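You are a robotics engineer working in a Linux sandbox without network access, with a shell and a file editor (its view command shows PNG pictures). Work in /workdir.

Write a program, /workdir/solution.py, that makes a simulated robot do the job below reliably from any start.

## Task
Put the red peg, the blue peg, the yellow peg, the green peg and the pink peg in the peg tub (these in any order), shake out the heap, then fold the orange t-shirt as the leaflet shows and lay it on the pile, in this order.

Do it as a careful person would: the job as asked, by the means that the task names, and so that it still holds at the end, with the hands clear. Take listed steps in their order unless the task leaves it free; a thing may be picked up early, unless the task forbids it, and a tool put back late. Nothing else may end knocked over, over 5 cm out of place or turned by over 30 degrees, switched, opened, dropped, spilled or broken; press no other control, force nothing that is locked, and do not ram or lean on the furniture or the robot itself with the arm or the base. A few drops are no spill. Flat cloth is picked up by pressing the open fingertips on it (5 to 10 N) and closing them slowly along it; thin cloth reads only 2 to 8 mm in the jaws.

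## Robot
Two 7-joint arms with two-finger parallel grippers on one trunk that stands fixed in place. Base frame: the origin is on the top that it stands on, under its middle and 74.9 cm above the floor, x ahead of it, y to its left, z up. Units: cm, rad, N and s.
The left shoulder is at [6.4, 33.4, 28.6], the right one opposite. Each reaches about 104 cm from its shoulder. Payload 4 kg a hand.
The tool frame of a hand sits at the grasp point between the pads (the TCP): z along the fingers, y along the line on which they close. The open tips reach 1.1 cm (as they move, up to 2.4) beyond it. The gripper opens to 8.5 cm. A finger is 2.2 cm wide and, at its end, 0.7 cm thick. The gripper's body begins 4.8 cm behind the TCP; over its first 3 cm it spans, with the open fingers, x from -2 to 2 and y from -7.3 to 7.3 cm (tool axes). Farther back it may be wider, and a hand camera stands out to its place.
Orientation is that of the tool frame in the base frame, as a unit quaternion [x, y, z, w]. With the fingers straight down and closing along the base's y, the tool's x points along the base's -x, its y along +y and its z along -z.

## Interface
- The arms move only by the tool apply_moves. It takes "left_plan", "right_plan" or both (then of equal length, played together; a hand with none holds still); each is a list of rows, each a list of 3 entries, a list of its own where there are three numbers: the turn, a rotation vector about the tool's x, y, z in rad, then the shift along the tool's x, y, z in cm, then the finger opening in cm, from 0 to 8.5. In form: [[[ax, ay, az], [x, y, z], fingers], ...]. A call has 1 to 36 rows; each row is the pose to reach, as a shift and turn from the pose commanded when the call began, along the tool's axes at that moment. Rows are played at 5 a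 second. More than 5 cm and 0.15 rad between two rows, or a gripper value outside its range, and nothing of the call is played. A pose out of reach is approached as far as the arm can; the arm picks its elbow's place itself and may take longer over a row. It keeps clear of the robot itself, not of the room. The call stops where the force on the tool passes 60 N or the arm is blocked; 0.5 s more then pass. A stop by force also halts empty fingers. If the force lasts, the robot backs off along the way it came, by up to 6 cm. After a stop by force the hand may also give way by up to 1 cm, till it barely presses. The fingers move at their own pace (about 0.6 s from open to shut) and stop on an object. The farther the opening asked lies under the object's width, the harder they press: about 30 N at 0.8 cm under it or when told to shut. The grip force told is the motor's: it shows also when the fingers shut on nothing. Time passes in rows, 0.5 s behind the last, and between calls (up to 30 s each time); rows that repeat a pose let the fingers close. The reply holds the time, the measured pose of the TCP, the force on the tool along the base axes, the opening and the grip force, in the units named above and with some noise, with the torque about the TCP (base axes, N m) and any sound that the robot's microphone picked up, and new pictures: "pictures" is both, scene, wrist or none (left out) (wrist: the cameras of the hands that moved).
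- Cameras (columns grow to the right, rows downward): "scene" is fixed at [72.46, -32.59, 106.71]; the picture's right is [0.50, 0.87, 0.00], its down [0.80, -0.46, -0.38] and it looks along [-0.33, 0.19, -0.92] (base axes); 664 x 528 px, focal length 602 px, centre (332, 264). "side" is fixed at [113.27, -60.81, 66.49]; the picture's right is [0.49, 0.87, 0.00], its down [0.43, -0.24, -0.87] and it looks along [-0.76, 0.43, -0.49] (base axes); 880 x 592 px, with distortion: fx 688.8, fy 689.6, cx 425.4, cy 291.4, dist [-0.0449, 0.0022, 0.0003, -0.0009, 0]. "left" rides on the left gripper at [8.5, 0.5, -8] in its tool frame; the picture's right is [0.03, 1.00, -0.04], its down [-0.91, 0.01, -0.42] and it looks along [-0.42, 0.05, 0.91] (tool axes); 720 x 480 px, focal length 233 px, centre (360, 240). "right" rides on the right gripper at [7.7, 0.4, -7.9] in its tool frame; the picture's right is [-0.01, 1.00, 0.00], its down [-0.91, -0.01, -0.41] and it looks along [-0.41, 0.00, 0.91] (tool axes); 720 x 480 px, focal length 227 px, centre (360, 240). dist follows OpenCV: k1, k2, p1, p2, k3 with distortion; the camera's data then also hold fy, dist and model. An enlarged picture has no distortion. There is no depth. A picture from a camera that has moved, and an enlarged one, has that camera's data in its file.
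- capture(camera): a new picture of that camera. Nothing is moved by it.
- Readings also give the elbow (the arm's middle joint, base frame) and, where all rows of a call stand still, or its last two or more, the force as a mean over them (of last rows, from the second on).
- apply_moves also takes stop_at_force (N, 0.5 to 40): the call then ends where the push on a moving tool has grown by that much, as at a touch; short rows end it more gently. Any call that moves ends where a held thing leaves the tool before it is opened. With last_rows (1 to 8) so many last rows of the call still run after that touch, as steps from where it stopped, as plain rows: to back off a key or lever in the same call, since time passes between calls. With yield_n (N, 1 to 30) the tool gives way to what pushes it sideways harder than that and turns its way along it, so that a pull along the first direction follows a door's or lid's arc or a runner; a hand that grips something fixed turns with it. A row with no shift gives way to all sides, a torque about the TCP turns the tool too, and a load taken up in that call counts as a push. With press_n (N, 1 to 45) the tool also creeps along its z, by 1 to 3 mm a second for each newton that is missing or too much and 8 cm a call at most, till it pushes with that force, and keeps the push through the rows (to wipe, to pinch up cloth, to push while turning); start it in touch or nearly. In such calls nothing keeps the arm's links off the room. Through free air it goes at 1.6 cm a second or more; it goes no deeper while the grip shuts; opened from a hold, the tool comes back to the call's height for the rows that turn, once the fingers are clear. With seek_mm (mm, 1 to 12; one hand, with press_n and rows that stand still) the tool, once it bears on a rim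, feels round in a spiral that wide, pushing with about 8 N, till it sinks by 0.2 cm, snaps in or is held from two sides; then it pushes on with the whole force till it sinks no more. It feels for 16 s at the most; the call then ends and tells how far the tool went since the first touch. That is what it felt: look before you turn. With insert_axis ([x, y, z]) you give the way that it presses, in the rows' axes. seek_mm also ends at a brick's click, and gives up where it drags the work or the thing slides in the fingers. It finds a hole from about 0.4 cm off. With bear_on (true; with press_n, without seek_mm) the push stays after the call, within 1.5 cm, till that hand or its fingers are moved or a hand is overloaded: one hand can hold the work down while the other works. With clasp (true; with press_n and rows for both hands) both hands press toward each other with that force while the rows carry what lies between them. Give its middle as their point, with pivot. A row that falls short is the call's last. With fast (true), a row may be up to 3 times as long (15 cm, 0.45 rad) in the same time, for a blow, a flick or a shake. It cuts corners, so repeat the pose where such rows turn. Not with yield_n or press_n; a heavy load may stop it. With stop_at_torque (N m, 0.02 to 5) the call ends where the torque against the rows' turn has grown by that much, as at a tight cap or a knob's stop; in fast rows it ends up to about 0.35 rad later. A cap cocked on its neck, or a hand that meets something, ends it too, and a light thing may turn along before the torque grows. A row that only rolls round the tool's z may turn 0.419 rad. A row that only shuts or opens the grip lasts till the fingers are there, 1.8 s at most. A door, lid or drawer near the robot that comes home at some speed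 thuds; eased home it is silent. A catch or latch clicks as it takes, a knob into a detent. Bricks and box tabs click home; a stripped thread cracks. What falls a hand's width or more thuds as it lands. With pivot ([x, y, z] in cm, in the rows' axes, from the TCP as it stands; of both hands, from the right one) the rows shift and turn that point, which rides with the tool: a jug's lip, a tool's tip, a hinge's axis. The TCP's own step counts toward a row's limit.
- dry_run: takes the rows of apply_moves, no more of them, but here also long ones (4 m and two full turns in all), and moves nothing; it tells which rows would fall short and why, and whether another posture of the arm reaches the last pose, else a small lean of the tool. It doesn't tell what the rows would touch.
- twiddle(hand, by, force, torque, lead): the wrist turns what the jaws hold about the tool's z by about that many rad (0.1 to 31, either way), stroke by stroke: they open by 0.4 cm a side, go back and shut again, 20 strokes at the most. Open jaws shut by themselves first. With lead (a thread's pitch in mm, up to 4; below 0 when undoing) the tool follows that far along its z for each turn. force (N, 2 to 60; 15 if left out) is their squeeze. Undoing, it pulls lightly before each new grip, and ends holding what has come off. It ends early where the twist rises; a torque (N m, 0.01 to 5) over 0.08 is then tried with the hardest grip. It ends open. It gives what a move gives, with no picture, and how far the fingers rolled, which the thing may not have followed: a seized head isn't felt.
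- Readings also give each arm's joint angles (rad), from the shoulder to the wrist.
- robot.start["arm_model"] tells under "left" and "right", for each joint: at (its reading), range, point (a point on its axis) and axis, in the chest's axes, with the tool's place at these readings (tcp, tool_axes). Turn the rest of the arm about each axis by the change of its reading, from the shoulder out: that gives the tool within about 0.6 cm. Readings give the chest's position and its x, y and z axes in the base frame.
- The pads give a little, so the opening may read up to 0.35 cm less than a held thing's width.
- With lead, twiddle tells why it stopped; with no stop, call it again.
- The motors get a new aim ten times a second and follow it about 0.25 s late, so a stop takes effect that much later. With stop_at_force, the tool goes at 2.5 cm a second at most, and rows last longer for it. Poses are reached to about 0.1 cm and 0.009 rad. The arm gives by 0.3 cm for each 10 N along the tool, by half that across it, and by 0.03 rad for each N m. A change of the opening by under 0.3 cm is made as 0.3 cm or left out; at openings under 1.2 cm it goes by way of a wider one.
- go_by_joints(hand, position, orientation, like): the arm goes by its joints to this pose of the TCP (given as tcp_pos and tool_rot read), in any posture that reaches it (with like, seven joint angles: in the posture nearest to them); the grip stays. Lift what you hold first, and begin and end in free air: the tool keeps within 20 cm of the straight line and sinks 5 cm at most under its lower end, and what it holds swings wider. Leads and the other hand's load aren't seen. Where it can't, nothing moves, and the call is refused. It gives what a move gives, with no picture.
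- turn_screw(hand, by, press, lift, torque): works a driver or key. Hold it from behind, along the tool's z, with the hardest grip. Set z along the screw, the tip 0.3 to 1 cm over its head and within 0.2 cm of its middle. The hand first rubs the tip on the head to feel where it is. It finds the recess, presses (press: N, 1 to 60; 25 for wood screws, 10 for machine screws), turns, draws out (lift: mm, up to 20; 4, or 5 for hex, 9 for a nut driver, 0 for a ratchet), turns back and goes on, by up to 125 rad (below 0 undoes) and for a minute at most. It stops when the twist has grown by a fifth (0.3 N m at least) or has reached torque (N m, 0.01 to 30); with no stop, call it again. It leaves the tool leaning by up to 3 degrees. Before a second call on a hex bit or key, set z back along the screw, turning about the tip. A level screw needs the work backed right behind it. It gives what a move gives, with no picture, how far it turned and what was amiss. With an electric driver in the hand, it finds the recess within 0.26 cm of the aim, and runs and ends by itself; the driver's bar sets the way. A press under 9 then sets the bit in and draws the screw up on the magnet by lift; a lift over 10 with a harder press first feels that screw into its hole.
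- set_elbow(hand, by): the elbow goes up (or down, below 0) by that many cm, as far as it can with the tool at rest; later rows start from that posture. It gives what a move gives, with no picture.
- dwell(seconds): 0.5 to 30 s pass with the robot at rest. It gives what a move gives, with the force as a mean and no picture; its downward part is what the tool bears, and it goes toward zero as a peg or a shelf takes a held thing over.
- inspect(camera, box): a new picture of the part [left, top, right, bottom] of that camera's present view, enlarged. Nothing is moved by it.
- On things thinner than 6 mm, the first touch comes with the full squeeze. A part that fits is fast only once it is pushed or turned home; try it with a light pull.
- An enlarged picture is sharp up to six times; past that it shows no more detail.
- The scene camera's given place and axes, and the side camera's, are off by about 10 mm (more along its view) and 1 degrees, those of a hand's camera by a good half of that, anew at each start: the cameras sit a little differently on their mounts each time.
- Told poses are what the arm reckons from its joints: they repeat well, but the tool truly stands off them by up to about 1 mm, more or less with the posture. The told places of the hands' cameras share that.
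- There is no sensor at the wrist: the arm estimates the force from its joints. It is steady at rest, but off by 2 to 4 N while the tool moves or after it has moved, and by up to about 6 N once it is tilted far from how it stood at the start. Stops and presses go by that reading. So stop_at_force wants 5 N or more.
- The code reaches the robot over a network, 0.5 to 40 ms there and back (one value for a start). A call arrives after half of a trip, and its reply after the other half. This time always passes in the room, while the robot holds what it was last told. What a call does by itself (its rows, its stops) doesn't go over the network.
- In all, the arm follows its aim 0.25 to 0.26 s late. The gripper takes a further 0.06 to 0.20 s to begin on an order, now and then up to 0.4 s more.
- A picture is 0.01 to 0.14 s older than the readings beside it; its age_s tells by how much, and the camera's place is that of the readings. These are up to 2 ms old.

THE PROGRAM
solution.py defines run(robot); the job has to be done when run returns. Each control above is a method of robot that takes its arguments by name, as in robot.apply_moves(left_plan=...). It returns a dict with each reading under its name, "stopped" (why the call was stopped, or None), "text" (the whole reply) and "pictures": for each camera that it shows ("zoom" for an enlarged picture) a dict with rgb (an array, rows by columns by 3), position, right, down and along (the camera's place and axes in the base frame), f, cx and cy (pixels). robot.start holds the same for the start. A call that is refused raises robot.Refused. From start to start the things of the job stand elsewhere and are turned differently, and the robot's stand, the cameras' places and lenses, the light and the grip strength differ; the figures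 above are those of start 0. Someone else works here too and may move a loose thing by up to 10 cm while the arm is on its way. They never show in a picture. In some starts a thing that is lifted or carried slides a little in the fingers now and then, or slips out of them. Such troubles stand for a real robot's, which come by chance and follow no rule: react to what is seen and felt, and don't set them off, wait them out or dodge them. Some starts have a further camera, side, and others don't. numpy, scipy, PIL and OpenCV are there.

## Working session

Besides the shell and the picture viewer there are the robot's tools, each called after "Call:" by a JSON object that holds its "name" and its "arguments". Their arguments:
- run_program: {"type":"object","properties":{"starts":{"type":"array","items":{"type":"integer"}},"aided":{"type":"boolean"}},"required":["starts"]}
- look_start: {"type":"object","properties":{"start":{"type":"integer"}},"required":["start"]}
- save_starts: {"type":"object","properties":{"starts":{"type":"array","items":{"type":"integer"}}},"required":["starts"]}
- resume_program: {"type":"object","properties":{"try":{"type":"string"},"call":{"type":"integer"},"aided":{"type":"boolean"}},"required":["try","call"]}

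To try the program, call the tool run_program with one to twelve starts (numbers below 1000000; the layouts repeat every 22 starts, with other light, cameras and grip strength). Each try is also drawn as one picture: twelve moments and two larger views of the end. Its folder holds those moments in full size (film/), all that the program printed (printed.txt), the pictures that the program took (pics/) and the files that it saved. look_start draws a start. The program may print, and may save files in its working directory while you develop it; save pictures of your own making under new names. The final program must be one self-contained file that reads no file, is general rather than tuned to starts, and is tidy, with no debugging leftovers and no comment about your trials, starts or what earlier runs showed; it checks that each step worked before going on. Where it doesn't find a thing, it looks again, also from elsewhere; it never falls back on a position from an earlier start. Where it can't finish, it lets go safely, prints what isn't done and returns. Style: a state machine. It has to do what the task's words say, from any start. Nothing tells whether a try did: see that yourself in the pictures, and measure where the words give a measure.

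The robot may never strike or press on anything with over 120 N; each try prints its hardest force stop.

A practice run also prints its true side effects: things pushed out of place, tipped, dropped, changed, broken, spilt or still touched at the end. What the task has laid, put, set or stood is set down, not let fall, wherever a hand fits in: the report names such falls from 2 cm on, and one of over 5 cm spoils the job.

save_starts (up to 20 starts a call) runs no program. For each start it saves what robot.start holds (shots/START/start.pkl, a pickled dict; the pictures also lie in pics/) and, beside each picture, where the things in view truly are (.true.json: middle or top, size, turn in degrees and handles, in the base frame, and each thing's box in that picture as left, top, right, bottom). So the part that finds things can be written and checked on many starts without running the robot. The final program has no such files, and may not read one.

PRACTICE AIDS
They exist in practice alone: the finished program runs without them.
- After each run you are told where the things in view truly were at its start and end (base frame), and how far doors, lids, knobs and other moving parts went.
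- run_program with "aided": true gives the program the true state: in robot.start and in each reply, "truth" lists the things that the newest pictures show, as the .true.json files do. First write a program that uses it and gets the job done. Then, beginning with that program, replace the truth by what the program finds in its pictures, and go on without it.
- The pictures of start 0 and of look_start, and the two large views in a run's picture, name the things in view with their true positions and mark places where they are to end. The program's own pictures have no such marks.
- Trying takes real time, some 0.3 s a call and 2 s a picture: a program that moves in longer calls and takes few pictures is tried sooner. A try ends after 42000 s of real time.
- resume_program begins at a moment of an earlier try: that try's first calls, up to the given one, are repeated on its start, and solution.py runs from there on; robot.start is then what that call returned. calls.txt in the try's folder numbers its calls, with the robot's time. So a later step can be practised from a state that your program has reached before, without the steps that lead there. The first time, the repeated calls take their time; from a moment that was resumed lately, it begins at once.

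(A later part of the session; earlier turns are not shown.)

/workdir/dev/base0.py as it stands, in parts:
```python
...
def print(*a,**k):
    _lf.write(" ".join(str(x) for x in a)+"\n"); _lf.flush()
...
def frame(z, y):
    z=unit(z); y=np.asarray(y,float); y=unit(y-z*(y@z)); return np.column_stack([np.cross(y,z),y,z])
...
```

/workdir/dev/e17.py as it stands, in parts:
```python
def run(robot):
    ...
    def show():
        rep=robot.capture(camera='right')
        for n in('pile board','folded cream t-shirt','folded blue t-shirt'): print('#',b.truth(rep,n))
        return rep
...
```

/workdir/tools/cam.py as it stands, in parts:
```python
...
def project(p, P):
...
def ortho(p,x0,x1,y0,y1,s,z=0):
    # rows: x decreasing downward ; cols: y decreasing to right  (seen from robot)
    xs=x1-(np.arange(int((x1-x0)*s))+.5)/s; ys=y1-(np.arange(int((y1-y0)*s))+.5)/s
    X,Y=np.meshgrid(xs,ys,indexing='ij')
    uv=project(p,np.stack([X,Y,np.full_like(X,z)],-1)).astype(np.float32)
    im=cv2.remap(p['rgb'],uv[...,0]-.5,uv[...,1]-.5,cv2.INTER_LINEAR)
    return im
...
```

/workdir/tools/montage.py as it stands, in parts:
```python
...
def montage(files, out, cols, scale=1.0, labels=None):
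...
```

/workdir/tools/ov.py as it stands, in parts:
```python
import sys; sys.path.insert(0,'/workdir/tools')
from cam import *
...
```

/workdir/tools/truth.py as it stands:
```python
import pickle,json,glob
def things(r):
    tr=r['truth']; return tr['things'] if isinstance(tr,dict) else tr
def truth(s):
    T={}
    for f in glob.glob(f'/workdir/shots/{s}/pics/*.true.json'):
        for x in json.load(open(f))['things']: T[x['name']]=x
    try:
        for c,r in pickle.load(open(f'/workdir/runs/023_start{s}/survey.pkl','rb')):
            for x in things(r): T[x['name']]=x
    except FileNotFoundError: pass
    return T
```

View /workdir/runs/008_start3/film.png

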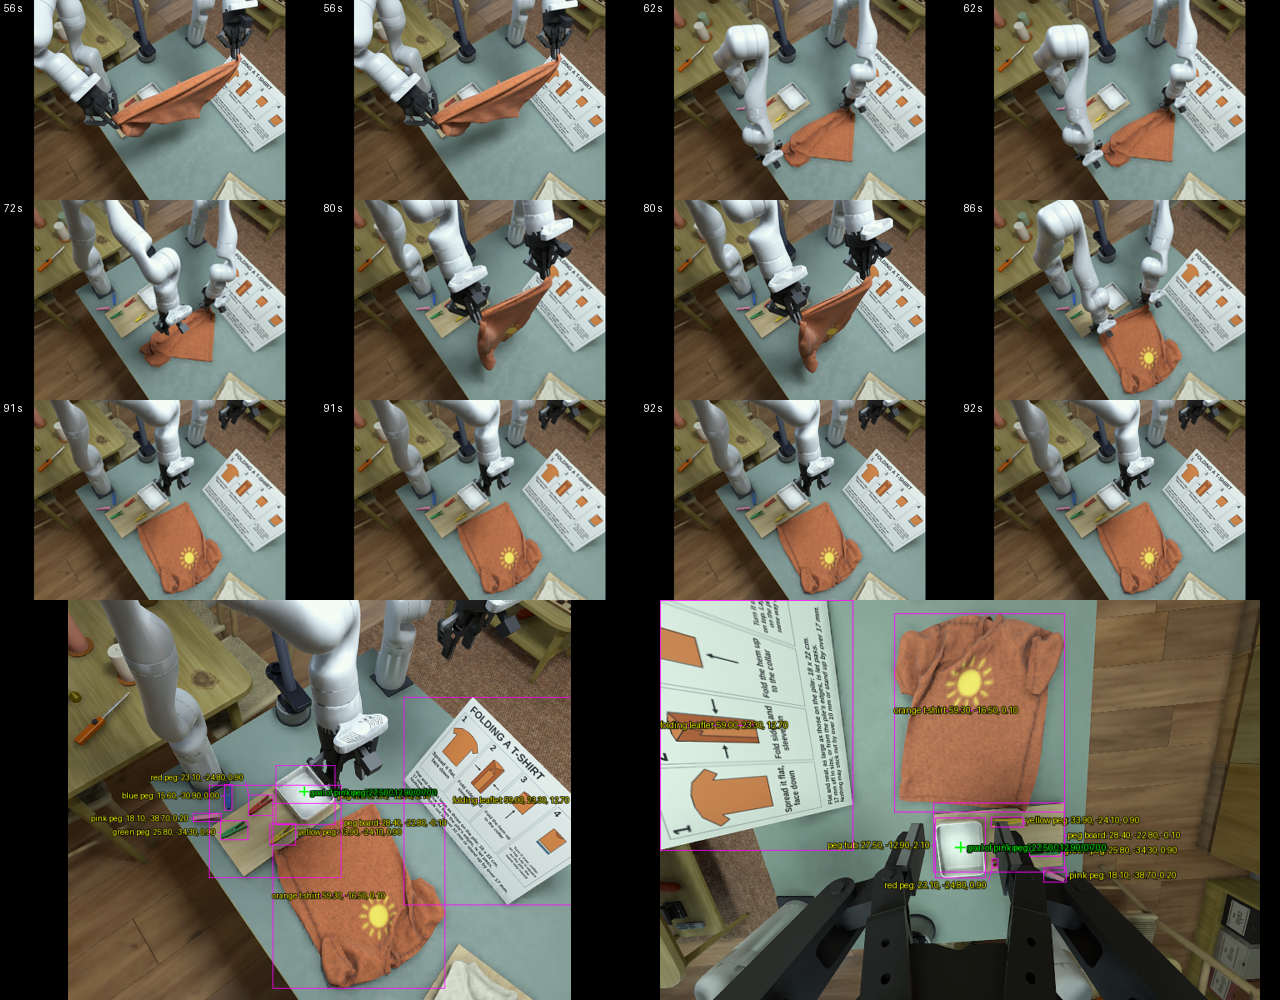

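```bash
cd /workdir; ls -la view; grep -n "rgb\|dry" runs/007_start13/log.txt | cut -c1-900 | tail -5; grep "own_corners" runs/008_start3/log.txt | cut -c1-330 | head -8
```

```text
total 8452
drwxr-xr-x 2 agent agent    4096 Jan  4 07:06 .
drwxr-xr-x 9 agent agent    4096 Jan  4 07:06 ..
-rw-r--r-- 1 agent agent 1644068 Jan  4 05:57 a.png
-rw-r--r-- 1 agent agent  261850 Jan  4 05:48 b.png
-rw-r--r-- 1 agent agent 3722666 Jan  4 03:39 m1.png
-rw-r--r-- 1 agent agent 3013710 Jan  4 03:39 m2.png
90:{'position': array([ 55.68, -30.54,  79.63]), 'right': array([ 0.028 , -0.9992,  0.0285]), 'down': array([-0.7571, -0.0398, -0.6521]), 'along': array([ 0.6528, -0.0034, -0.7575]), 'f': 893.1, 'cx': 360.0, 'cy': 240.0, 'age_s': 0.107, 'rgb': (480, 720, 3)}
91:{'position': array([ 55.68, -30.54,  79.63]), 'right': array([ 0.028 , -0.9992,  0.0285]), 'down': array([-0.7571, -0.0398, -0.652 ]), 'along': array([ 0.6527, -0.0033, -0.7576]), 'f': 357.2, 'cx': 360.0, 'cy': 384.0, 'age_s': 0.114, 'rgb': (480, 720, 3)}
92:{'position': array([ 66.12, -26.61, 107.39]), 'right': array([0.6313, 0.7755, 0.    ]), 'down': array([ 0.7353, -0.5985, -0.3181]), 'along': array([-0.2467,  0.2008, -0.9481]), 'f': 1276.6, 'cx': 300.3, 'cy': 112.6, 'age_s': 0.107, 'rgb': (528, 664, 3)}
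       {'centre': [53.8, -18.3, 1.5], 'top_z': 6.5, 'own_corners': [[50.5, 7.5, 1.7], [68.4, -6.0, -0.4], [59.4, -34.1, -0.5], [53.7, -18.0, -0.5]], 'lies_open': 0.48, 'neck': [47.9, -38.1, 5.7]}
       {'centre': [52.7, -14.1, 0.4], 'top_z': 4.3, 'own_corners': [[50.1, 7.7, 0.8], [69.9, -4.4, -0.4], [57.8, -31.6, -0.5], [53.7, -14.5, -0.5]], 'lies_open': 0.52, 'neck': [53.7, -28.0, 2.2]}
       {'centre': [52.7, -14.1, 0.4], 'top_z': 4.3, 'own_corners': [[50.1, 7.7, 0.8], [69.9, -4.4, -0.4], [57.8, -31.6, -0.5], [53.7, -14.5, -0.5]], 'lies_open': 0.52, 'neck': [53.7, -28.0, 2.2]}
       {'centre': [52.7, -14.1, 0.4], 'top_z': 4.3, 'own_corners': [[50.1, 7.7, 0.8], [69.9, -4.4, -0.4], [57.8, -31.6, -0.5], [53.7, -14.5, -0.5]], 'lies_open': 0.52, 'neck': [53.7, -28.0, 2.2]}
       {'centre': [52.7, -14.1, 0.4], 'top_z': 4.3, 'own_corners': [[50.1, 7.7, 0.8], [69.8, -4.4, -0.4], [57.8, -31.6, -0.5], [53.7, -14.5, -0.5]], 'lies_open': 0.52, 'neck': [53.7, -28.0, 2.2]}
       {'centre': [53.1, -13.8, 0.4], 'top_z': 4.4, 'own_corners': [[50.2, 7.6, 0.9], [69.4, -4.7, -0.5], [57.8, -31.6, -0.5], [53.7, -14.5, -0.5]], 'lies_open': 0.53, 'neck': [53.9, -27.9, 2.3]}
       {'centre': [58.0, -15.8, 29.8], 'top_z': 52.7, 'own_corners': [[58.2, -3.4, 50.3], [57.0, -26.8, 49.8], [64.6, -25.2, 16.3], [53.9, -5.0, 17.0]], 'lies_open': 0.13, 'neck': [55.9, -18.6, 9.7]}
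       {'centre': [58.5, -15.7, 29.8], 'top_z': 52.7, 'own_corners': [[58.2, -3.4, 50.4], [57.0, -26.8, 49.8], [65.7, -24.8, 16.5], [54.6, -5.6, 17.1]], 'lies_open': 0.14, 'neck': [56.6, -18.5, 9.7]}
```

```bash
cd /workdir; cat > /tmp/t.py <<'E'
import pickle,numpy as np
from scipy.spatial.transform import Rotation as Rot
for s in list(range(0,40,3)):
    S=pickle.load(open(f'shots/{s}/start.pkl','rb'))
    o=[]
    for h in('left','right'):
        m=S['arm_model'][h]; P=np.array(m['point']); c=np.array(S['chest position']); A=np.array(S['chest axes'])
        p=np.array(S[h+'_tcp_pos']);R=Rot.from_quat(S[h+'_tool_rot']).as_matrix(); pic=S['pictures'][h]
        o+=[(c+P[0]@A).round(1),(c+P[1]@A).round(1),(R.T@(pic['position']-p)).round(1),(R.T@pic['along']).round(2),round(pic['f']),pic.get('dist')]
    print(s,*o[:6],'|',o[8],o[9],S['pictures']['scene'].get('dist'),S['pictures']['scene']['rgb'].shape,S['pictures']['left']['rgb'].shape)
E
python3 /tmp/t.py; tail -3 runs/007_start13/log.txt | cut -c1-1200; grep -h "TXT" runs/007_start{3,9}/log.txt | cut -c1-330 | grep -v "TXT left joints allow" | head
```

```text
0 [ 6.  33.  15.7] [ 6.4 33.4 28.6] [ 8.6  0.5 -7.9] [-0.42  0.05  0.91] 233 None | [ 7.8  0.5 -7.8] [-0.41 -0.    0.91] None (528, 664, 3) (480, 720, 3)
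3 [ 6.  33.  15.7] [ 6.3 33.4 28.6] [ 8.  -0.  -7.4] [-0.45 -0.04  0.89] 225 None | [ 8.1  0.5 -7.6] [-0.47 -0.01  0.88] None (528, 664, 3) (480, 720, 3)
6 [ 6.  33.  15.7] [ 6.3 33.5 28.6] [ 8.3 -0.2 -7.6] [-0.43  0.01  0.9 ] 258 None | [ 8.5 -0.4 -7.4] [-0.49 -0.02  0.87] None (528, 664, 3) (480, 720, 3)
9 [ 6.  33.  15.7] [ 6.4 33.4 28.6] [ 8.7  0.4 -7.9] [-0.42  0.04  0.91] 253 None | [ 8.   0.1 -7.3] [-0.41  0.02  0.91] None (528, 664, 3) (480, 720, 3)
12 [ 6.  33.  15.7] [ 6.4 33.4 28.6] [ 7.8  0.1 -7.5] [-0.5   0.03  0.86] 227 None | [ 8.1  0.3 -7.7] [-0.41  0.05  0.91] None (528, 664, 3) (480, 720, 3)
15 [ 6.  33.  15.7] [ 6.3 33.4 28.6] [ 8.1 -0.1 -7.7] [-0.35 -0.04  0.94] 230 None | [ 8.1  0.7 -7.5] [-0.36 -0.04  0.93] None (528, 664, 3) (480, 720, 3)
18 [ 6.  33.  15.7] [ 6.3 33.4 28.6] [ 8.1 -0.3 -7.5] [-0.4   0.06  0.91] 258 None | [ 8.5  0.4 -7.8] [-0.36  0.05  0.93] None (528, 664, 3) (480, 720, 3)
21 [ 6.  33.  15.7] [ 6.4 33.4 28.6] [ 8.5  0.2 -7.7] [-0.4   0.03  0.92] 221 None | [ 8.2  0.5 -7.7] [-0.45  0.06  0.89] None (528, 664, 3) (480, 720, 3)
24 [ 6.  33.  15.8] [ 6.3 33.4 28.6] [ 8.   0.4 -7.5] [-0.44 -0.02  0.9 ] 221 None | [ 8.4 -0.4 -7.4] [-0.44  0.05  0.9 ] None (528, 664, 3) (480, 720, 3)
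27 [ 6.  33.  15.8] [ 6.4 33.4 28.6] [ 8.   0.1 -7.3] [-0.44 -0.01  0.9 ] 218 None | [ 8.4 -0.3 -7.6] [-0.42 -0.02  0.91] None (528, 664, 3) (480, 720, 3)
30 [ 6.  33.  15.8] [ 6.3 33.5 28.6] [ 8.1 -0.2 -7.2] [-0.35  0.    0.94] 242 None | [ 7.9  0.6 -7.9] [-0.43 -0.04  0.9 ] None (528, 664, 3) (480, 720, 3)
33 [ 6.  33.  15.8] [ 6.3 33.5 28.6] [ 8.5 -0.1 -7.8] [-0.48 -0.05  0.88] 228 None | [ 8.7  0.6 -7.8] [-0.42 -0.07  0.9 ] None (528, 664, 3) (480, 720, 3)
36 [ 6.  33.  15.8] [ 6.2 33.5 28.6] [ 8.   0.2 -7.6] [-0.41  0.03  0.91] 230 None | [ 8.4 -0.5 -7.5] [-0.44  0.05  0.9 ] None (528, 664, 3) (480, 720, 3)
39 [ 6.  33.  15.7] [ 6.2 33.5 28.6] [ 8.5  0.2 -7.9] [-0.36  0.05  0.93] 230 None | [ 8.1  0.1 -7.7] [-0.46 -0.05  0.89] None (528, 664, 3) (480, 720, 3)
      qL [0.223, -0.209, -0.016, 1.642, -0.002, 1.358, 0.003] [-2.41, 35.49, 69.69] qR [-0.234, -0.112, -0.29, 1.361, 0.077, 0.663, -0.106] [1.12, -32.41, 70.42]
      TXT 1.76 times; it has an f, cx and cy of its own
{'stopped': None, 'text': 'every row is in reach', 'every row is in reach': '', 'pictures': {}}
      TXT right joints allow a turn about the tool's z of: [3.142, -4.189]
      TXT right joints allow a turn about the tool's z of: [3.84, -4.363]
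      TXT right joints allow a turn about the tool's z of: [2.967, -4.363]
      TXT right joints allow a turn about the tool's z of: [3.491, -4.363]
      TXT right joints allow a turn about the tool's z of: [2.793, -4.363]
      TXT right hand out of reach, approached as far as the arm can: row 1 (row 1: the arm would meet the other arm; short by 0.9 cm and 0.0 rad) / right joints allow a turn about the tool's z of: [2.793, -4.363]
      TXT taken
      TXT right joints allow a turn about the tool's z of: [1.571, -5.76]
      TXT right joints allow a turn about the tool's z of: [1.396, -5.934]
      TXT right joints allow a turn about the tool's z of: [1.396, -5.934]
```

```bash
cd /workdir; cat > /tmp/t.py <<'E'
import sys; sys.path.insert(0,'tools')
from truth import *; from cam import *; from montage import montage
ims=[];labs=[]
for s in (0,1,3,4,10,13,14,16,17,19,20,21):
    S=pickle.load(open(f'runs/023_start{s}/survey.pkl','rb')); T=truth(s)
    t=T.get('folded cream t-shirt'); 
    c=t['centre'] if t else {21:[58,32,3],16:[10,50,3]}[s]
    best=min([r['pictures'][k] for k,r in S if k!='scene'],key=lambda p:np.linalg.norm(p['position']-c)+100*(not(20<project(p,c)[1]<260)))
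    ims.append(ortho(best,c[0]-18,c[0]+18,c[1]-18,c[1]+18,9,c[2]+.8)[...,::-1].copy()); labs.append(f"{s} yaw {t['yaw'] if t else None}")
montage(ims,'view/a.png',4,1,labs)
E
python3 /tmp/t.py
```

```text
(no output)
```

View /workdir/view/a.png

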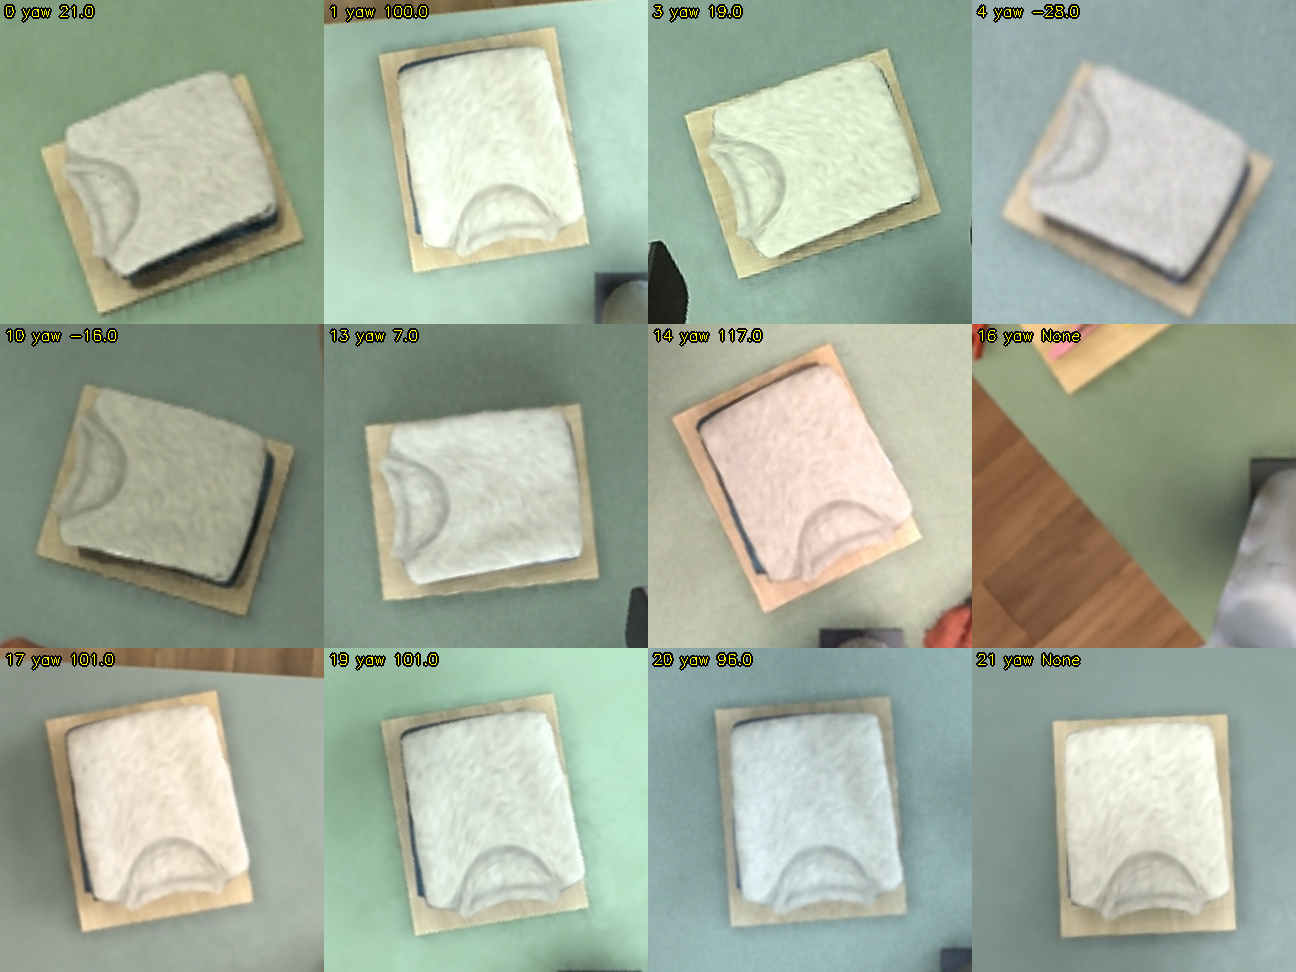

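```bash
mkdir -p /workdir/dev/src; cd /workdir; cat > dev/src/00_head.py <<'E'
"""Put the pegs in their tub, shake out the orange t-shirt, fold it and lay it on the pile.

Lengths are in cm and angles in rad, in the robot's base frame. Job, at the end of the
file, is the state machine; Arms plans and plays its moves; Room and Shirt hold what the
pictures show.
"""
import itertools
import math
from dataclasses import dataclass, replace

import cv2
import numpy as np
from scipy import ndimage
from scipy.spatial.transform import Rotation

HANDS = ("left", "right")
SIDE = {"left": 1, "right": -1}
OTHER = {"left": "right", "right": "left"}
UP = np.array([0.0, 0.0, 1.0])
deg = math.radians


class Trouble(Exception):
    """A step did not go as planned."""


def norm(v):
    return np.linalg.norm(v, axis=-1)


def unit(v):
    v = np.asarray(v, float)
    return v / np.maximum(norm(v), 1e-9)[..., None]


def along(angle):
    return np.stack([np.cos(angle), np.sin(angle)], -1)


def angle_of(v):
    v = np.asarray(v, float)
    return np.arctan2(v[..., 1], v[..., 0])


def across(v):
    """The level direction a quarter turn to the left of v."""
    v = np.asarray(v, float)
    return np.stack([-v[..., 1], v[..., 0]], -1)


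def wrap(angle, period=2 * math.pi):
    return (angle + period / 2) % period - period / 2


def over(value, limit=0.0):
    return np.maximum(value - limit, 0.0)


def xyz(xy, z):
    xy = np.asarray(xy, float)[..., :2]
    return np.concatenate([xy, np.broadcast_to(z, xy.shape[:-1])[..., None]], -1)


@dataclass
class Frame:
    """A place on the table with a direction; local points are (ahead, to the left)."""
    origin: np.ndarray
    angle: float

    @property
    def ahead(self):
        return along(self.angle)

    @property
    def left(self):
        return across(self.ahead)

    def world(self, local):
        return self.origin + np.asarray(local, float) @ np.array([self.ahead, self.left])

    def local(self, world):
        return (np.asarray(world, float) - self.origin) @ np.array([self.ahead, self.left]).T

    def corners(self, size):
        return self.world(np.array([[1, 1], [1, -1], [-1, -1], [-1, 1]]) * np.asarray(size) / 2)


E
cat > /tmp/v0.py <<'E'
exec(open('/workdir/dev/src/00_head.py').read())
import sys; sys.path.insert(0,'/workdir/tools')
from truth import *; from cam import project
def tones(rgb):
    L=np.log(cv2.GaussianBlur(rgb.astype(np.float32),(0,0),0.8)+4)
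    return np.dstack([L[...,0]-L[...,1],L[...,2]-L[...,1],L[...,1]])
def tint(p):
    T=tones(p['rgb']); X,Y=np.mgrid[0:100,-45:50]; uv=project(p,np.dstack([X,Y,X*0])).astype(np.float32)
    s=cv2.remap(T,uv[...,0],uv[...,1],cv2.INTER_NEAREST).reshape(-1,3); s=s[s[:,2]>4.1]
    e=np.arange(-.6,.3,.01); H=ndimage.gaussian_filter(np.histogram2d(s[:,0],s[:,1],[e,e])[0],1.5)
    pk=np.argwhere((H==ndimage.maximum_filter(H,7))&(H>.3*H.max())); c=e[pk[0]]
    return np.median(s[norm(s[:,:2]-c)<.05],0)
for s in (0,1,3,4,10,13,14,16,17,19,20,21):
    S=pickle.load(open(f'runs/023_start{s}/survey.pkl','rb')); T=truth(s)
    print('==',s,{c:np.array([tint(r['pictures'][k]) for k,r in S if k==c]).round(2).tolist() for c in('left',)})
    o=[]
    for n,t in T.items():
        if 'inside' in n or 'folded blue' in n or 'pile' in n: continue
        c=np.array(t['centre'])
        if 'peg board' in n: c=c+[*(along(deg(t['yaw']))*7.5),.4]
        elif n.endswith(' peg'): c=c+[0,0,.5]
        elif 'leaflet' in n: continue
        best=min([r['pictures'][k] for k,r in S if k!='scene'],key=lambda p:np.linalg.norm(p['position']-c)+100*(not(20<project(p,c)[1]<255 and 10<project(p,c)[0]<710)))
        u,v=project(best,c).astype(int); A=(tones(best['rgb'])-tint(best))
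        if n.endswith(' peg'):
            P=A[v-12:v+13,u-12:u+13].reshape(-1,3); d={'red':(1,0),'blue':(-.5,1),'yellow':(0,-1),'green':(-1,-.3),'pink':(.7,1)}[n.split()[0]]
            if not len(P): continue
            k=np.argsort(-P[:,:2]@d)[:30]; m=np.median(P[k],0)
        else: m=np.median(A[v-1:v+2,u-1:u+2].reshape(-1,3),0)
        o.append(f"{n.replace(' peg','').replace('peg ','').replace(' t-shirt','').replace('folded ','')} {m[0]:.2f},{m[1]:.2f},{m[2]:.1f}")
    print('   ',' | '.join(sorted(o)))
E
python3 /tmp/v0.py 2>/dev/null
```

```text
== 0 {'left': [[-0.09000000357627869, -0.10000000149011612, 5.289999961853027], [-0.09000000357627869, -0.10000000149011612, 5.309999942779541], [-0.09000000357627869, -0.10000000149011612, 5.199999809265137], [-0.09000000357627869, -0.10000000149011612, 5.28000020980835]]}
    blue -0.44,0.69,-0.5 | board 0.23,-0.02,0.2 | cream 0.18,0.09,0.2 | green -0.69,-0.42,-0.3 | orange 0.68,-0.18,-0.4 | pink 0.62,0.38,-0.3 | red 1.05,0.15,-0.8 | tub 0.17,0.16,0.3 | yellow 0.30,-0.78,0.2
== 1 {'left': [[-0.17000000178813934, -0.07999999821186066, 5.5], [-0.17000000178813934, -0.07999999821186066, 5.46999979019165], [-0.1599999964237213, -0.07999999821186066, 5.480000019073486], [-0.17000000178813934, -0.07000000029802322, 5.5]]}
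    blue -0.06,0.28,-0.1 | board 0.19,-0.19,0.1 | cream 0.13,-0.00,0.1 | green -0.40,-0.30,0.0 | orange 0.61,-0.30,-0.4 | pink 0.29,0.20,-0.0 | red 0.63,0.10,-0.4 | tub 0.13,0.10,0.2 | yellow 0.23,-0.38,-0.2
== 3 {'left': [[-0.20999999344348907, 0.009999999776482582, 5.320000171661377], [-0.20999999344348907, 0.019999999552965164, 5.25], [-0.20999999344348907, 0.019999999552965164, 5.230000019073486], [-0.20999999344348907, 0.019999999552965164, 5.329999923706055]]}
    blue -0.38,0.55,-0.7 | cream 0.13,-0.03,0.3 | green -0.51,-0.42,-0.3 | orange 0.61,-0.24,-0.3 | pink 0.49,0.22,-0.3 | red 0.92,0.03,-0.8 | tub 0.16,0.06,0.4 | yellow 0.24,-0.75,0.2
== 4 {'left': [[-0.20000000298023224, -0.07999999821186066, 5.46999979019165], [-0.20000000298023224, -0.07000000029802322, 5.449999809265137], [-0.20000000298023224, -0.07000000029802322, 5.309999942779541], [-0.20000000298023224, -0.07999999821186066, 5.460000038146973]]}
    blue -0.15,0.47,-0.4 | cream 0.13,-0.02,0.2 | green -0.45,-0.32,-0.2 | orange 0.53,-0.38,-0.4 | pink 0.43,0.12,-0.3 | red 0.80,-0.10,-0.7 | tub 0.13,0.04,0.3 | yellow 0.21,-0.68,0.2
== 10 {'left': [[-0.09000000357627869, 0.0, 5.039999961853027], [-0.09000000357627869, 0.009999999776482582, 4.960000038146973], [-0.09000000357627869, 0.009999999776482582, 4.829999923706055], [-0.09000000357627869, 0.009999999776482582, 5.050000190734863]]}
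    blue -0.28,0.48,-0.7 | board 0.19,-0.15,0.0 | cream 0.12,-0.04,0.2 | green -0.58,-0.47,-0.5 | orange 0.70,-0.22,-0.3 | pink 0.47,0.19,-0.3 | red 0.87,0.02,-0.6 | tub 0.09,0.03,0.5 | yellow 0.24,-0.76,0.2
== 13 {'left': [[-0.14000000059604645, -0.1899999976158142, 4.949999809265137], [-0.14000000059604645, -0.1899999976158142, 5.050000190734863], [-0.14000000059604645, -0.18000000715255737, 4.920000076293945], [-0.14000000059604645, -0.1899999976158142, 4.940000057220459]]}
    blue -0.29,0.60,-0.1 | board 0.19,-0.06,0.2 | cream 0.13,0.04,0.4 | green -0.59,-0.32,0.1 | orange 0.54,-0.22,-0.2 | pink 0.53,0.28,-0.1 | red 0.95,0.02,-0.5 | tub 0.11,0.11,0.5 | yellow 0.21,-0.79,0.4
== 14 {'left': [[-0.009999999776482582, -0.10999999940395355, 5.309999942779541], [-0.019999999552965164, -0.12999999523162842, 5.179999828338623], [-0.009999999776482582, -0.11999999731779099, 5.289999961853027], [-0.019999999552965164, -0.11999999731779099, 5.340000152587891]]}
    blue -0.45,0.67,-0.4 | board 0.18,-0.09,0.1 | cream 0.12,0.06,0.1 | green -0.58,-0.32,-0.1 | orange 0.67,-0.05,-0.5 | pink 0.41,-0.10,0.6 | red 0.63,-0.31,0.4 | yellow 0.26,-1.01,-0.3
== 16 {'left': [[-0.07999999821186066, -0.1899999976158142, 5.289999961853027], [-0.07999999821186066, -0.1899999976158142, 5.21999979019165], [-0.09000000357627869, -0.1899999976158142, 5.099999904632568], [-0.09000000357627869, -0.20000000298023224, 5.159999847412109]]}
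    blue -0.09,0.59,-0.4 | board 0.24,-0.17,0.0 | green -0.49,-0.32,-0.3 | orange 0.57,-0.20,-0.3 | pink 0.52,0.21,-0.3 | red 1.08,-0.25,-1.1 | tub 0.09,0.15,0.4 | yellow 0.23,-0.71,0.2
== 17 {'left': [[-0.05999999865889549, -0.05999999865889549, 5.159999847412109], [-0.05999999865889549, -0.05999999865889549, 5.019999980926514], [-0.05999999865889549, -0.05999999865889549, 5.230000019073486], [-0.05999999865889549, -0.05999999865889549, 5.21999979019165]]}
    blue -0.27,0.56,-0.3 | board 0.20,-0.20,0.0 | cream 0.11,-0.03,0.2 | green -0.54,-0.32,0.0 | orange 0.53,-0.36,-0.3 | pink 0.35,0.14,0.1 | red 0.74,-0.14,-0.4 | yellow 0.23,-1.02,-0.4
== 19 {'left': [[-0.20999999344348907, -0.12999999523162842, 5.409999847412109], [-0.20999999344348907, -0.12999999523162842, 5.360000133514404], [-0.20999999344348907, -0.12999999523162842, 5.400000095367432], [-0.20999999344348907, -0.12999999523162842, 5.429999828338623]]}
    blue -0.05,0.41,-0.1 | board 0.20,0.01,0.1 | cream 0.16,0.07,-0.0 | green -0.38,-0.21,-0.0 | orange 0.65,-0.18,-0.6 | pink 0.33,0.27,0.0 | red 0.78,0.12,-0.4 | yellow 0.09,-0.20,0.3
== 20 {'left': [[-0.18000000715255737, 0.0, 5.329999923706055], [-0.18000000715255737, 0.0, 5.300000190734863], [-0.18000000715255737, 0.0, 5.309999942779541], [-0.18000000715255737, 0.009999999776482582, 5.260000228881836]]}
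    blue -0.13,0.37,-0.0 | cream 0.10,-0.01,0.2 | green -0.46,-0.27,0.0 | orange 0.51,-0.29,-0.4 | pink 0.30,0.18,0.1 | red 0.65,0.06,-0.3 | yellow 0.18,-0.42,0.1
== 21 {'left': [[-0.12999999523162842, -0.029999999329447746, 5.050000190734863], [-0.12999999523162842, -0.029999999329447746, 5.019999980926514], [-0.12999999523162842, -0.029999999329447746, 5.130000114440918], [-0.12999999523162842, -0.019999999552965164, 5.139999866485596]]}
    blue -0.32,0.66,-0.5 | board 0.21,-0.16,0.2 | green -0.80,-0.53,-0.7 | orange 0.62,-0.48,-0.1 | pink 0.65,0.21,-0.9 | red 1.10,-0.23,-1.0 | tub 0.12,0.05,0.3 | yellow 0.25,-1.23,0.2
```

```bash
cd /workdir; cat > dev/src/20_view.py <<'E'
# ---------------------------------------------------------------- pictures

class Grid:
    """Square cells on the table, indexed [ahead, left] in a frame at their middle."""

    def __init__(self, frame, size, cell):
        self.frame, self.cell = frame, cell
        self.shape = tuple(int(round(s / cell)) for s in size)
        self.middle = (np.array(self.shape) - 1) / 2
        self.xy = self.place(np.stack(np.indices(self.shape), -1))

    def place(self, index):
        return self.frame.world((np.asarray(index) - self.middle) * self.cell)

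    def index(self, xy):
        return self.frame.local(np.asarray(xy)[..., :2]) / self.cell + self.middle

    def at(self, cells, xy):
        index = np.clip(np.rint(self.index(xy)), 0, np.array(self.shape) - 1).astype(int)
        return cells[index[..., 0], index[..., 1]]

    def area(self, mask):
        return np.count_nonzero(mask) * self.cell ** 2

    def depth(self, mask):
        """How far each cell lies inside the mask; below zero outside it."""
        inner, outer = (cv2.distanceTransform(m.astype(np.uint8), cv2.DIST_L2, 5) for m in (mask, ~mask))
        return (np.minimum(inner, 1e4) - np.minimum(outer, 1e4)) * self.cell

    def opened(self, mask, radius):
        return self.depth(self.depth(mask) > radius) >= -radius

    def closed(self, mask, radius):
        return self.depth(self.depth(mask) >= -radius) > radius

    def blobs(self, mask, least):
        """The mask's connected parts of at least that area, the largest first."""
        _, labels, stats, _ = cv2.connectedComponentsWithStats(mask.astype(np.uint8), connectivity=4)
        areas = stats[1:, cv2.CC_STAT_AREA] * self.cell ** 2
        return [labels == k + 1 for k in np.argsort(-areas) if areas[k] >= least]

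    def convex(self, mask):
        hull = cv2.convexHull(cv2.findNonZero(mask.astype(np.uint8)))
        return cv2.fillConvexPoly(np.zeros(self.shape, np.uint8), hull, 1) > 0

    def box(self, frame, size):
        return (np.abs(frame.local(self.xy)) <= np.asarray(size) / 2).all(-1)

    def rectangle(self, mask):
        """The tightest rectangle round the mask: a frame along its longer side, and its size."""
        a, b, c, _ = self.place(cv2.boxPoints(cv2.minAreaRect(np.argwhere(mask).astype(np.float32))))
        long, short = sorted((b - a, c - b), key=norm, reverse=True)
        return Frame((a + c) / 2, float(angle_of(long))), np.array([norm(long), norm(short)]) + self.cell


class View:
    """One picture. Its tones are log(red/green), log(blue/green) and log(green), less the table's."""

    def __init__(self, picture, tint=None):
        self.rgb = np.ascontiguousarray(picture["rgb"], np.uint8)
        self.position = np.asarray(picture["position"], float)
        self.axes = np.array([picture["right"], picture["down"], picture["along"]], float)
        self.focal = np.array([picture["f"], picture.get("fy") or picture["f"]])
        self.centre = np.array([picture["cx"], picture["cy"]]) - 0.5
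        self.distortion = picture.get("dist")
        red, green, blue = cv2.split(cv2.log(cv2.GaussianBlur(self.rgb.astype(np.float32), (0, 0), 0.7) + 4))
        self.tones = cv2.merge([red - green, blue - green, green])
        self.tint = self._table_tone(self._main_tint() if tint is None else tint)
        self.tones -= self.tint.astype(np.float32)

    def _main_tint(self):
        """The greenest of the colours that cover much of the space before the robot."""
        tones = self.sample(xyz(np.stack(np.mgrid[0:100, -45:50], -1), 0.0)).reshape(-1, 3)
        tones = tones[tones[:, 2] > 4.1]
        edges = np.arange(-0.6, 0.3, 0.01)
        counts = ndimage.gaussian_filter(np.histogram2d(tones[:, 0], tones[:, 1], [edges, edges])[0], 1.5)
        peaks = np.argwhere((counts == ndimage.maximum_filter(counts, 7)) & (counts >= 0.3 * counts.max()))
        return np.array([*edges[peaks[0]], 5.2])

    def _table_tone(self, guess):
        tones = self.tones[::5, ::5].reshape(-1, 3)
        tones = tones[(norm(tones[:, :2] - guess[:2]) < 0.04) & (tones[:, 2] > 4.1)]
        return np.median(tones, 0) if len(tones) > 300 else guess

    def pixels(self, points):
        seen = (points - self.position) @ self.axes.T
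        flat = seen[..., :2] / np.maximum(seen[..., 2:], 0.5)
        if self.distortion is not None:
            k1, k2, _, _, k3 = self.distortion
            r2 = np.minimum((flat ** 2).sum(-1, keepdims=True), 4.0)
            flat = flat * (1 + r2 * (k1 + r2 * (k2 + r2 * k3)))
        return np.clip(flat * self.focal + self.centre, -9, 9999).astype(np.float32)

    def sample(self, points):
        """The tones at a sheet of points; not a number where they are out of the picture."""
        return cv2.remap(self.tones, self.pixels(points), None, cv2.INTER_LINEAR,
                         borderMode=cv2.BORDER_CONSTANT, borderValue=(np.nan,) * 3)


WHITE = np.array([0.13, 0.06])


def is_table(tones):
    return (np.hypot(tones[..., 0], 0.7 * tones[..., 1]) < 0.06) & (np.abs(tones[..., 2] + 0.25) < 0.6)


def is_pale(tones):
    return (np.hypot(tones[..., 0] - WHITE[0], 0.7 * (tones[..., 1] - WHITE[1])) < 0.11) & ~is_table(tones)


def is_lit(tones):
    return tones[..., 2] > -0.8


def hue_and_strength(tones):
    colour = tones[..., :2] - WHITE
    return np.degrees(angle_of(colour)), norm(colour)


def is_orange(tones):
    hue, _ = hue_and_strength(tones)
    return (tones[..., 0] > 0.36) & (hue > -62) & (hue < 2)


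E
cat > /tmp/v1.py <<'E'
for f in('00_head','20_view'): exec(open(f'/workdir/dev/src/{f}.py').read())
import sys,time; sys.path.insert(0,'/workdir/tools')
from truth import *; from montage import montage
ims=[];labs=[]
for s in (0,1,3,4,10,13,14,16,17,19,20,21):
    S=pickle.load(open(f'runs/023_start{s}/survey.pkl','rb')); T=truth(s); t0=time.time()
    V=[View(S[i][1]['pictures'][S[i][0]]) for i in (0,1,2,3,4,5,6)]
    G=Grid(Frame(np.array([55.,10]),0),(170,170),1.0)
    H=np.zeros(G.shape); lv=np.arange(0,29,3.5)
    for z in lv:
        tb=np.zeros(G.shape,int); pale=tb.copy(); seen=tb.copy(); org=tb.copy()
        for k,v in enumerate(V):
            t=v.sample(xyz(G.xy,z-.5)); m=is_table(t); m=G.opened(m,1.5)
            if k==0: m=G.depth(m)>2.5
            tb+=m; lit=is_lit(t); pale+=is_pale(t)&lit; seen+=lit; org+=is_orange(t)
        if z==0: free=tb>0; top=G.convex(G.blobs(G.closed(free,3),500)[0]); col=top&~free
        else:
            occ=(tb==0)&(pale>=2)&(pale>=.6*seen)&top
            H[G.opened(occ,1)]=z
    im=np.zeros(G.shape+(3,),np.uint8); im[top]=(60,60,60); im[free]=(0,120,0); 
    cm=cv2.applyColorMap((H*9).astype(np.uint8),cv2.COLORMAP_JET); im[H>0]=cm[H>0]
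    im=cv2.resize(im,None,fx=2,fy=2,interpolation=0)
    for n,t in T.items():
        if 'size' in t and 'centre' in t and not n.endswith(' peg'):
            c=Frame(np.array(t['centre'][:2]),deg(t['yaw'])).corners(t['size'][:2]); cv2.polylines(im,[(G.index(c)[:,::-1]*2+1).astype(np.int32)],True,(255,255,255))
    ims.append(im[::-1,::-1].copy()); labs.append(f'{s} {time.time()-t0:.1f}')
montage(ims,'view/a.png',4,1,labs)
E
python3 /tmp/v1.py
```

```text
(no output)
```

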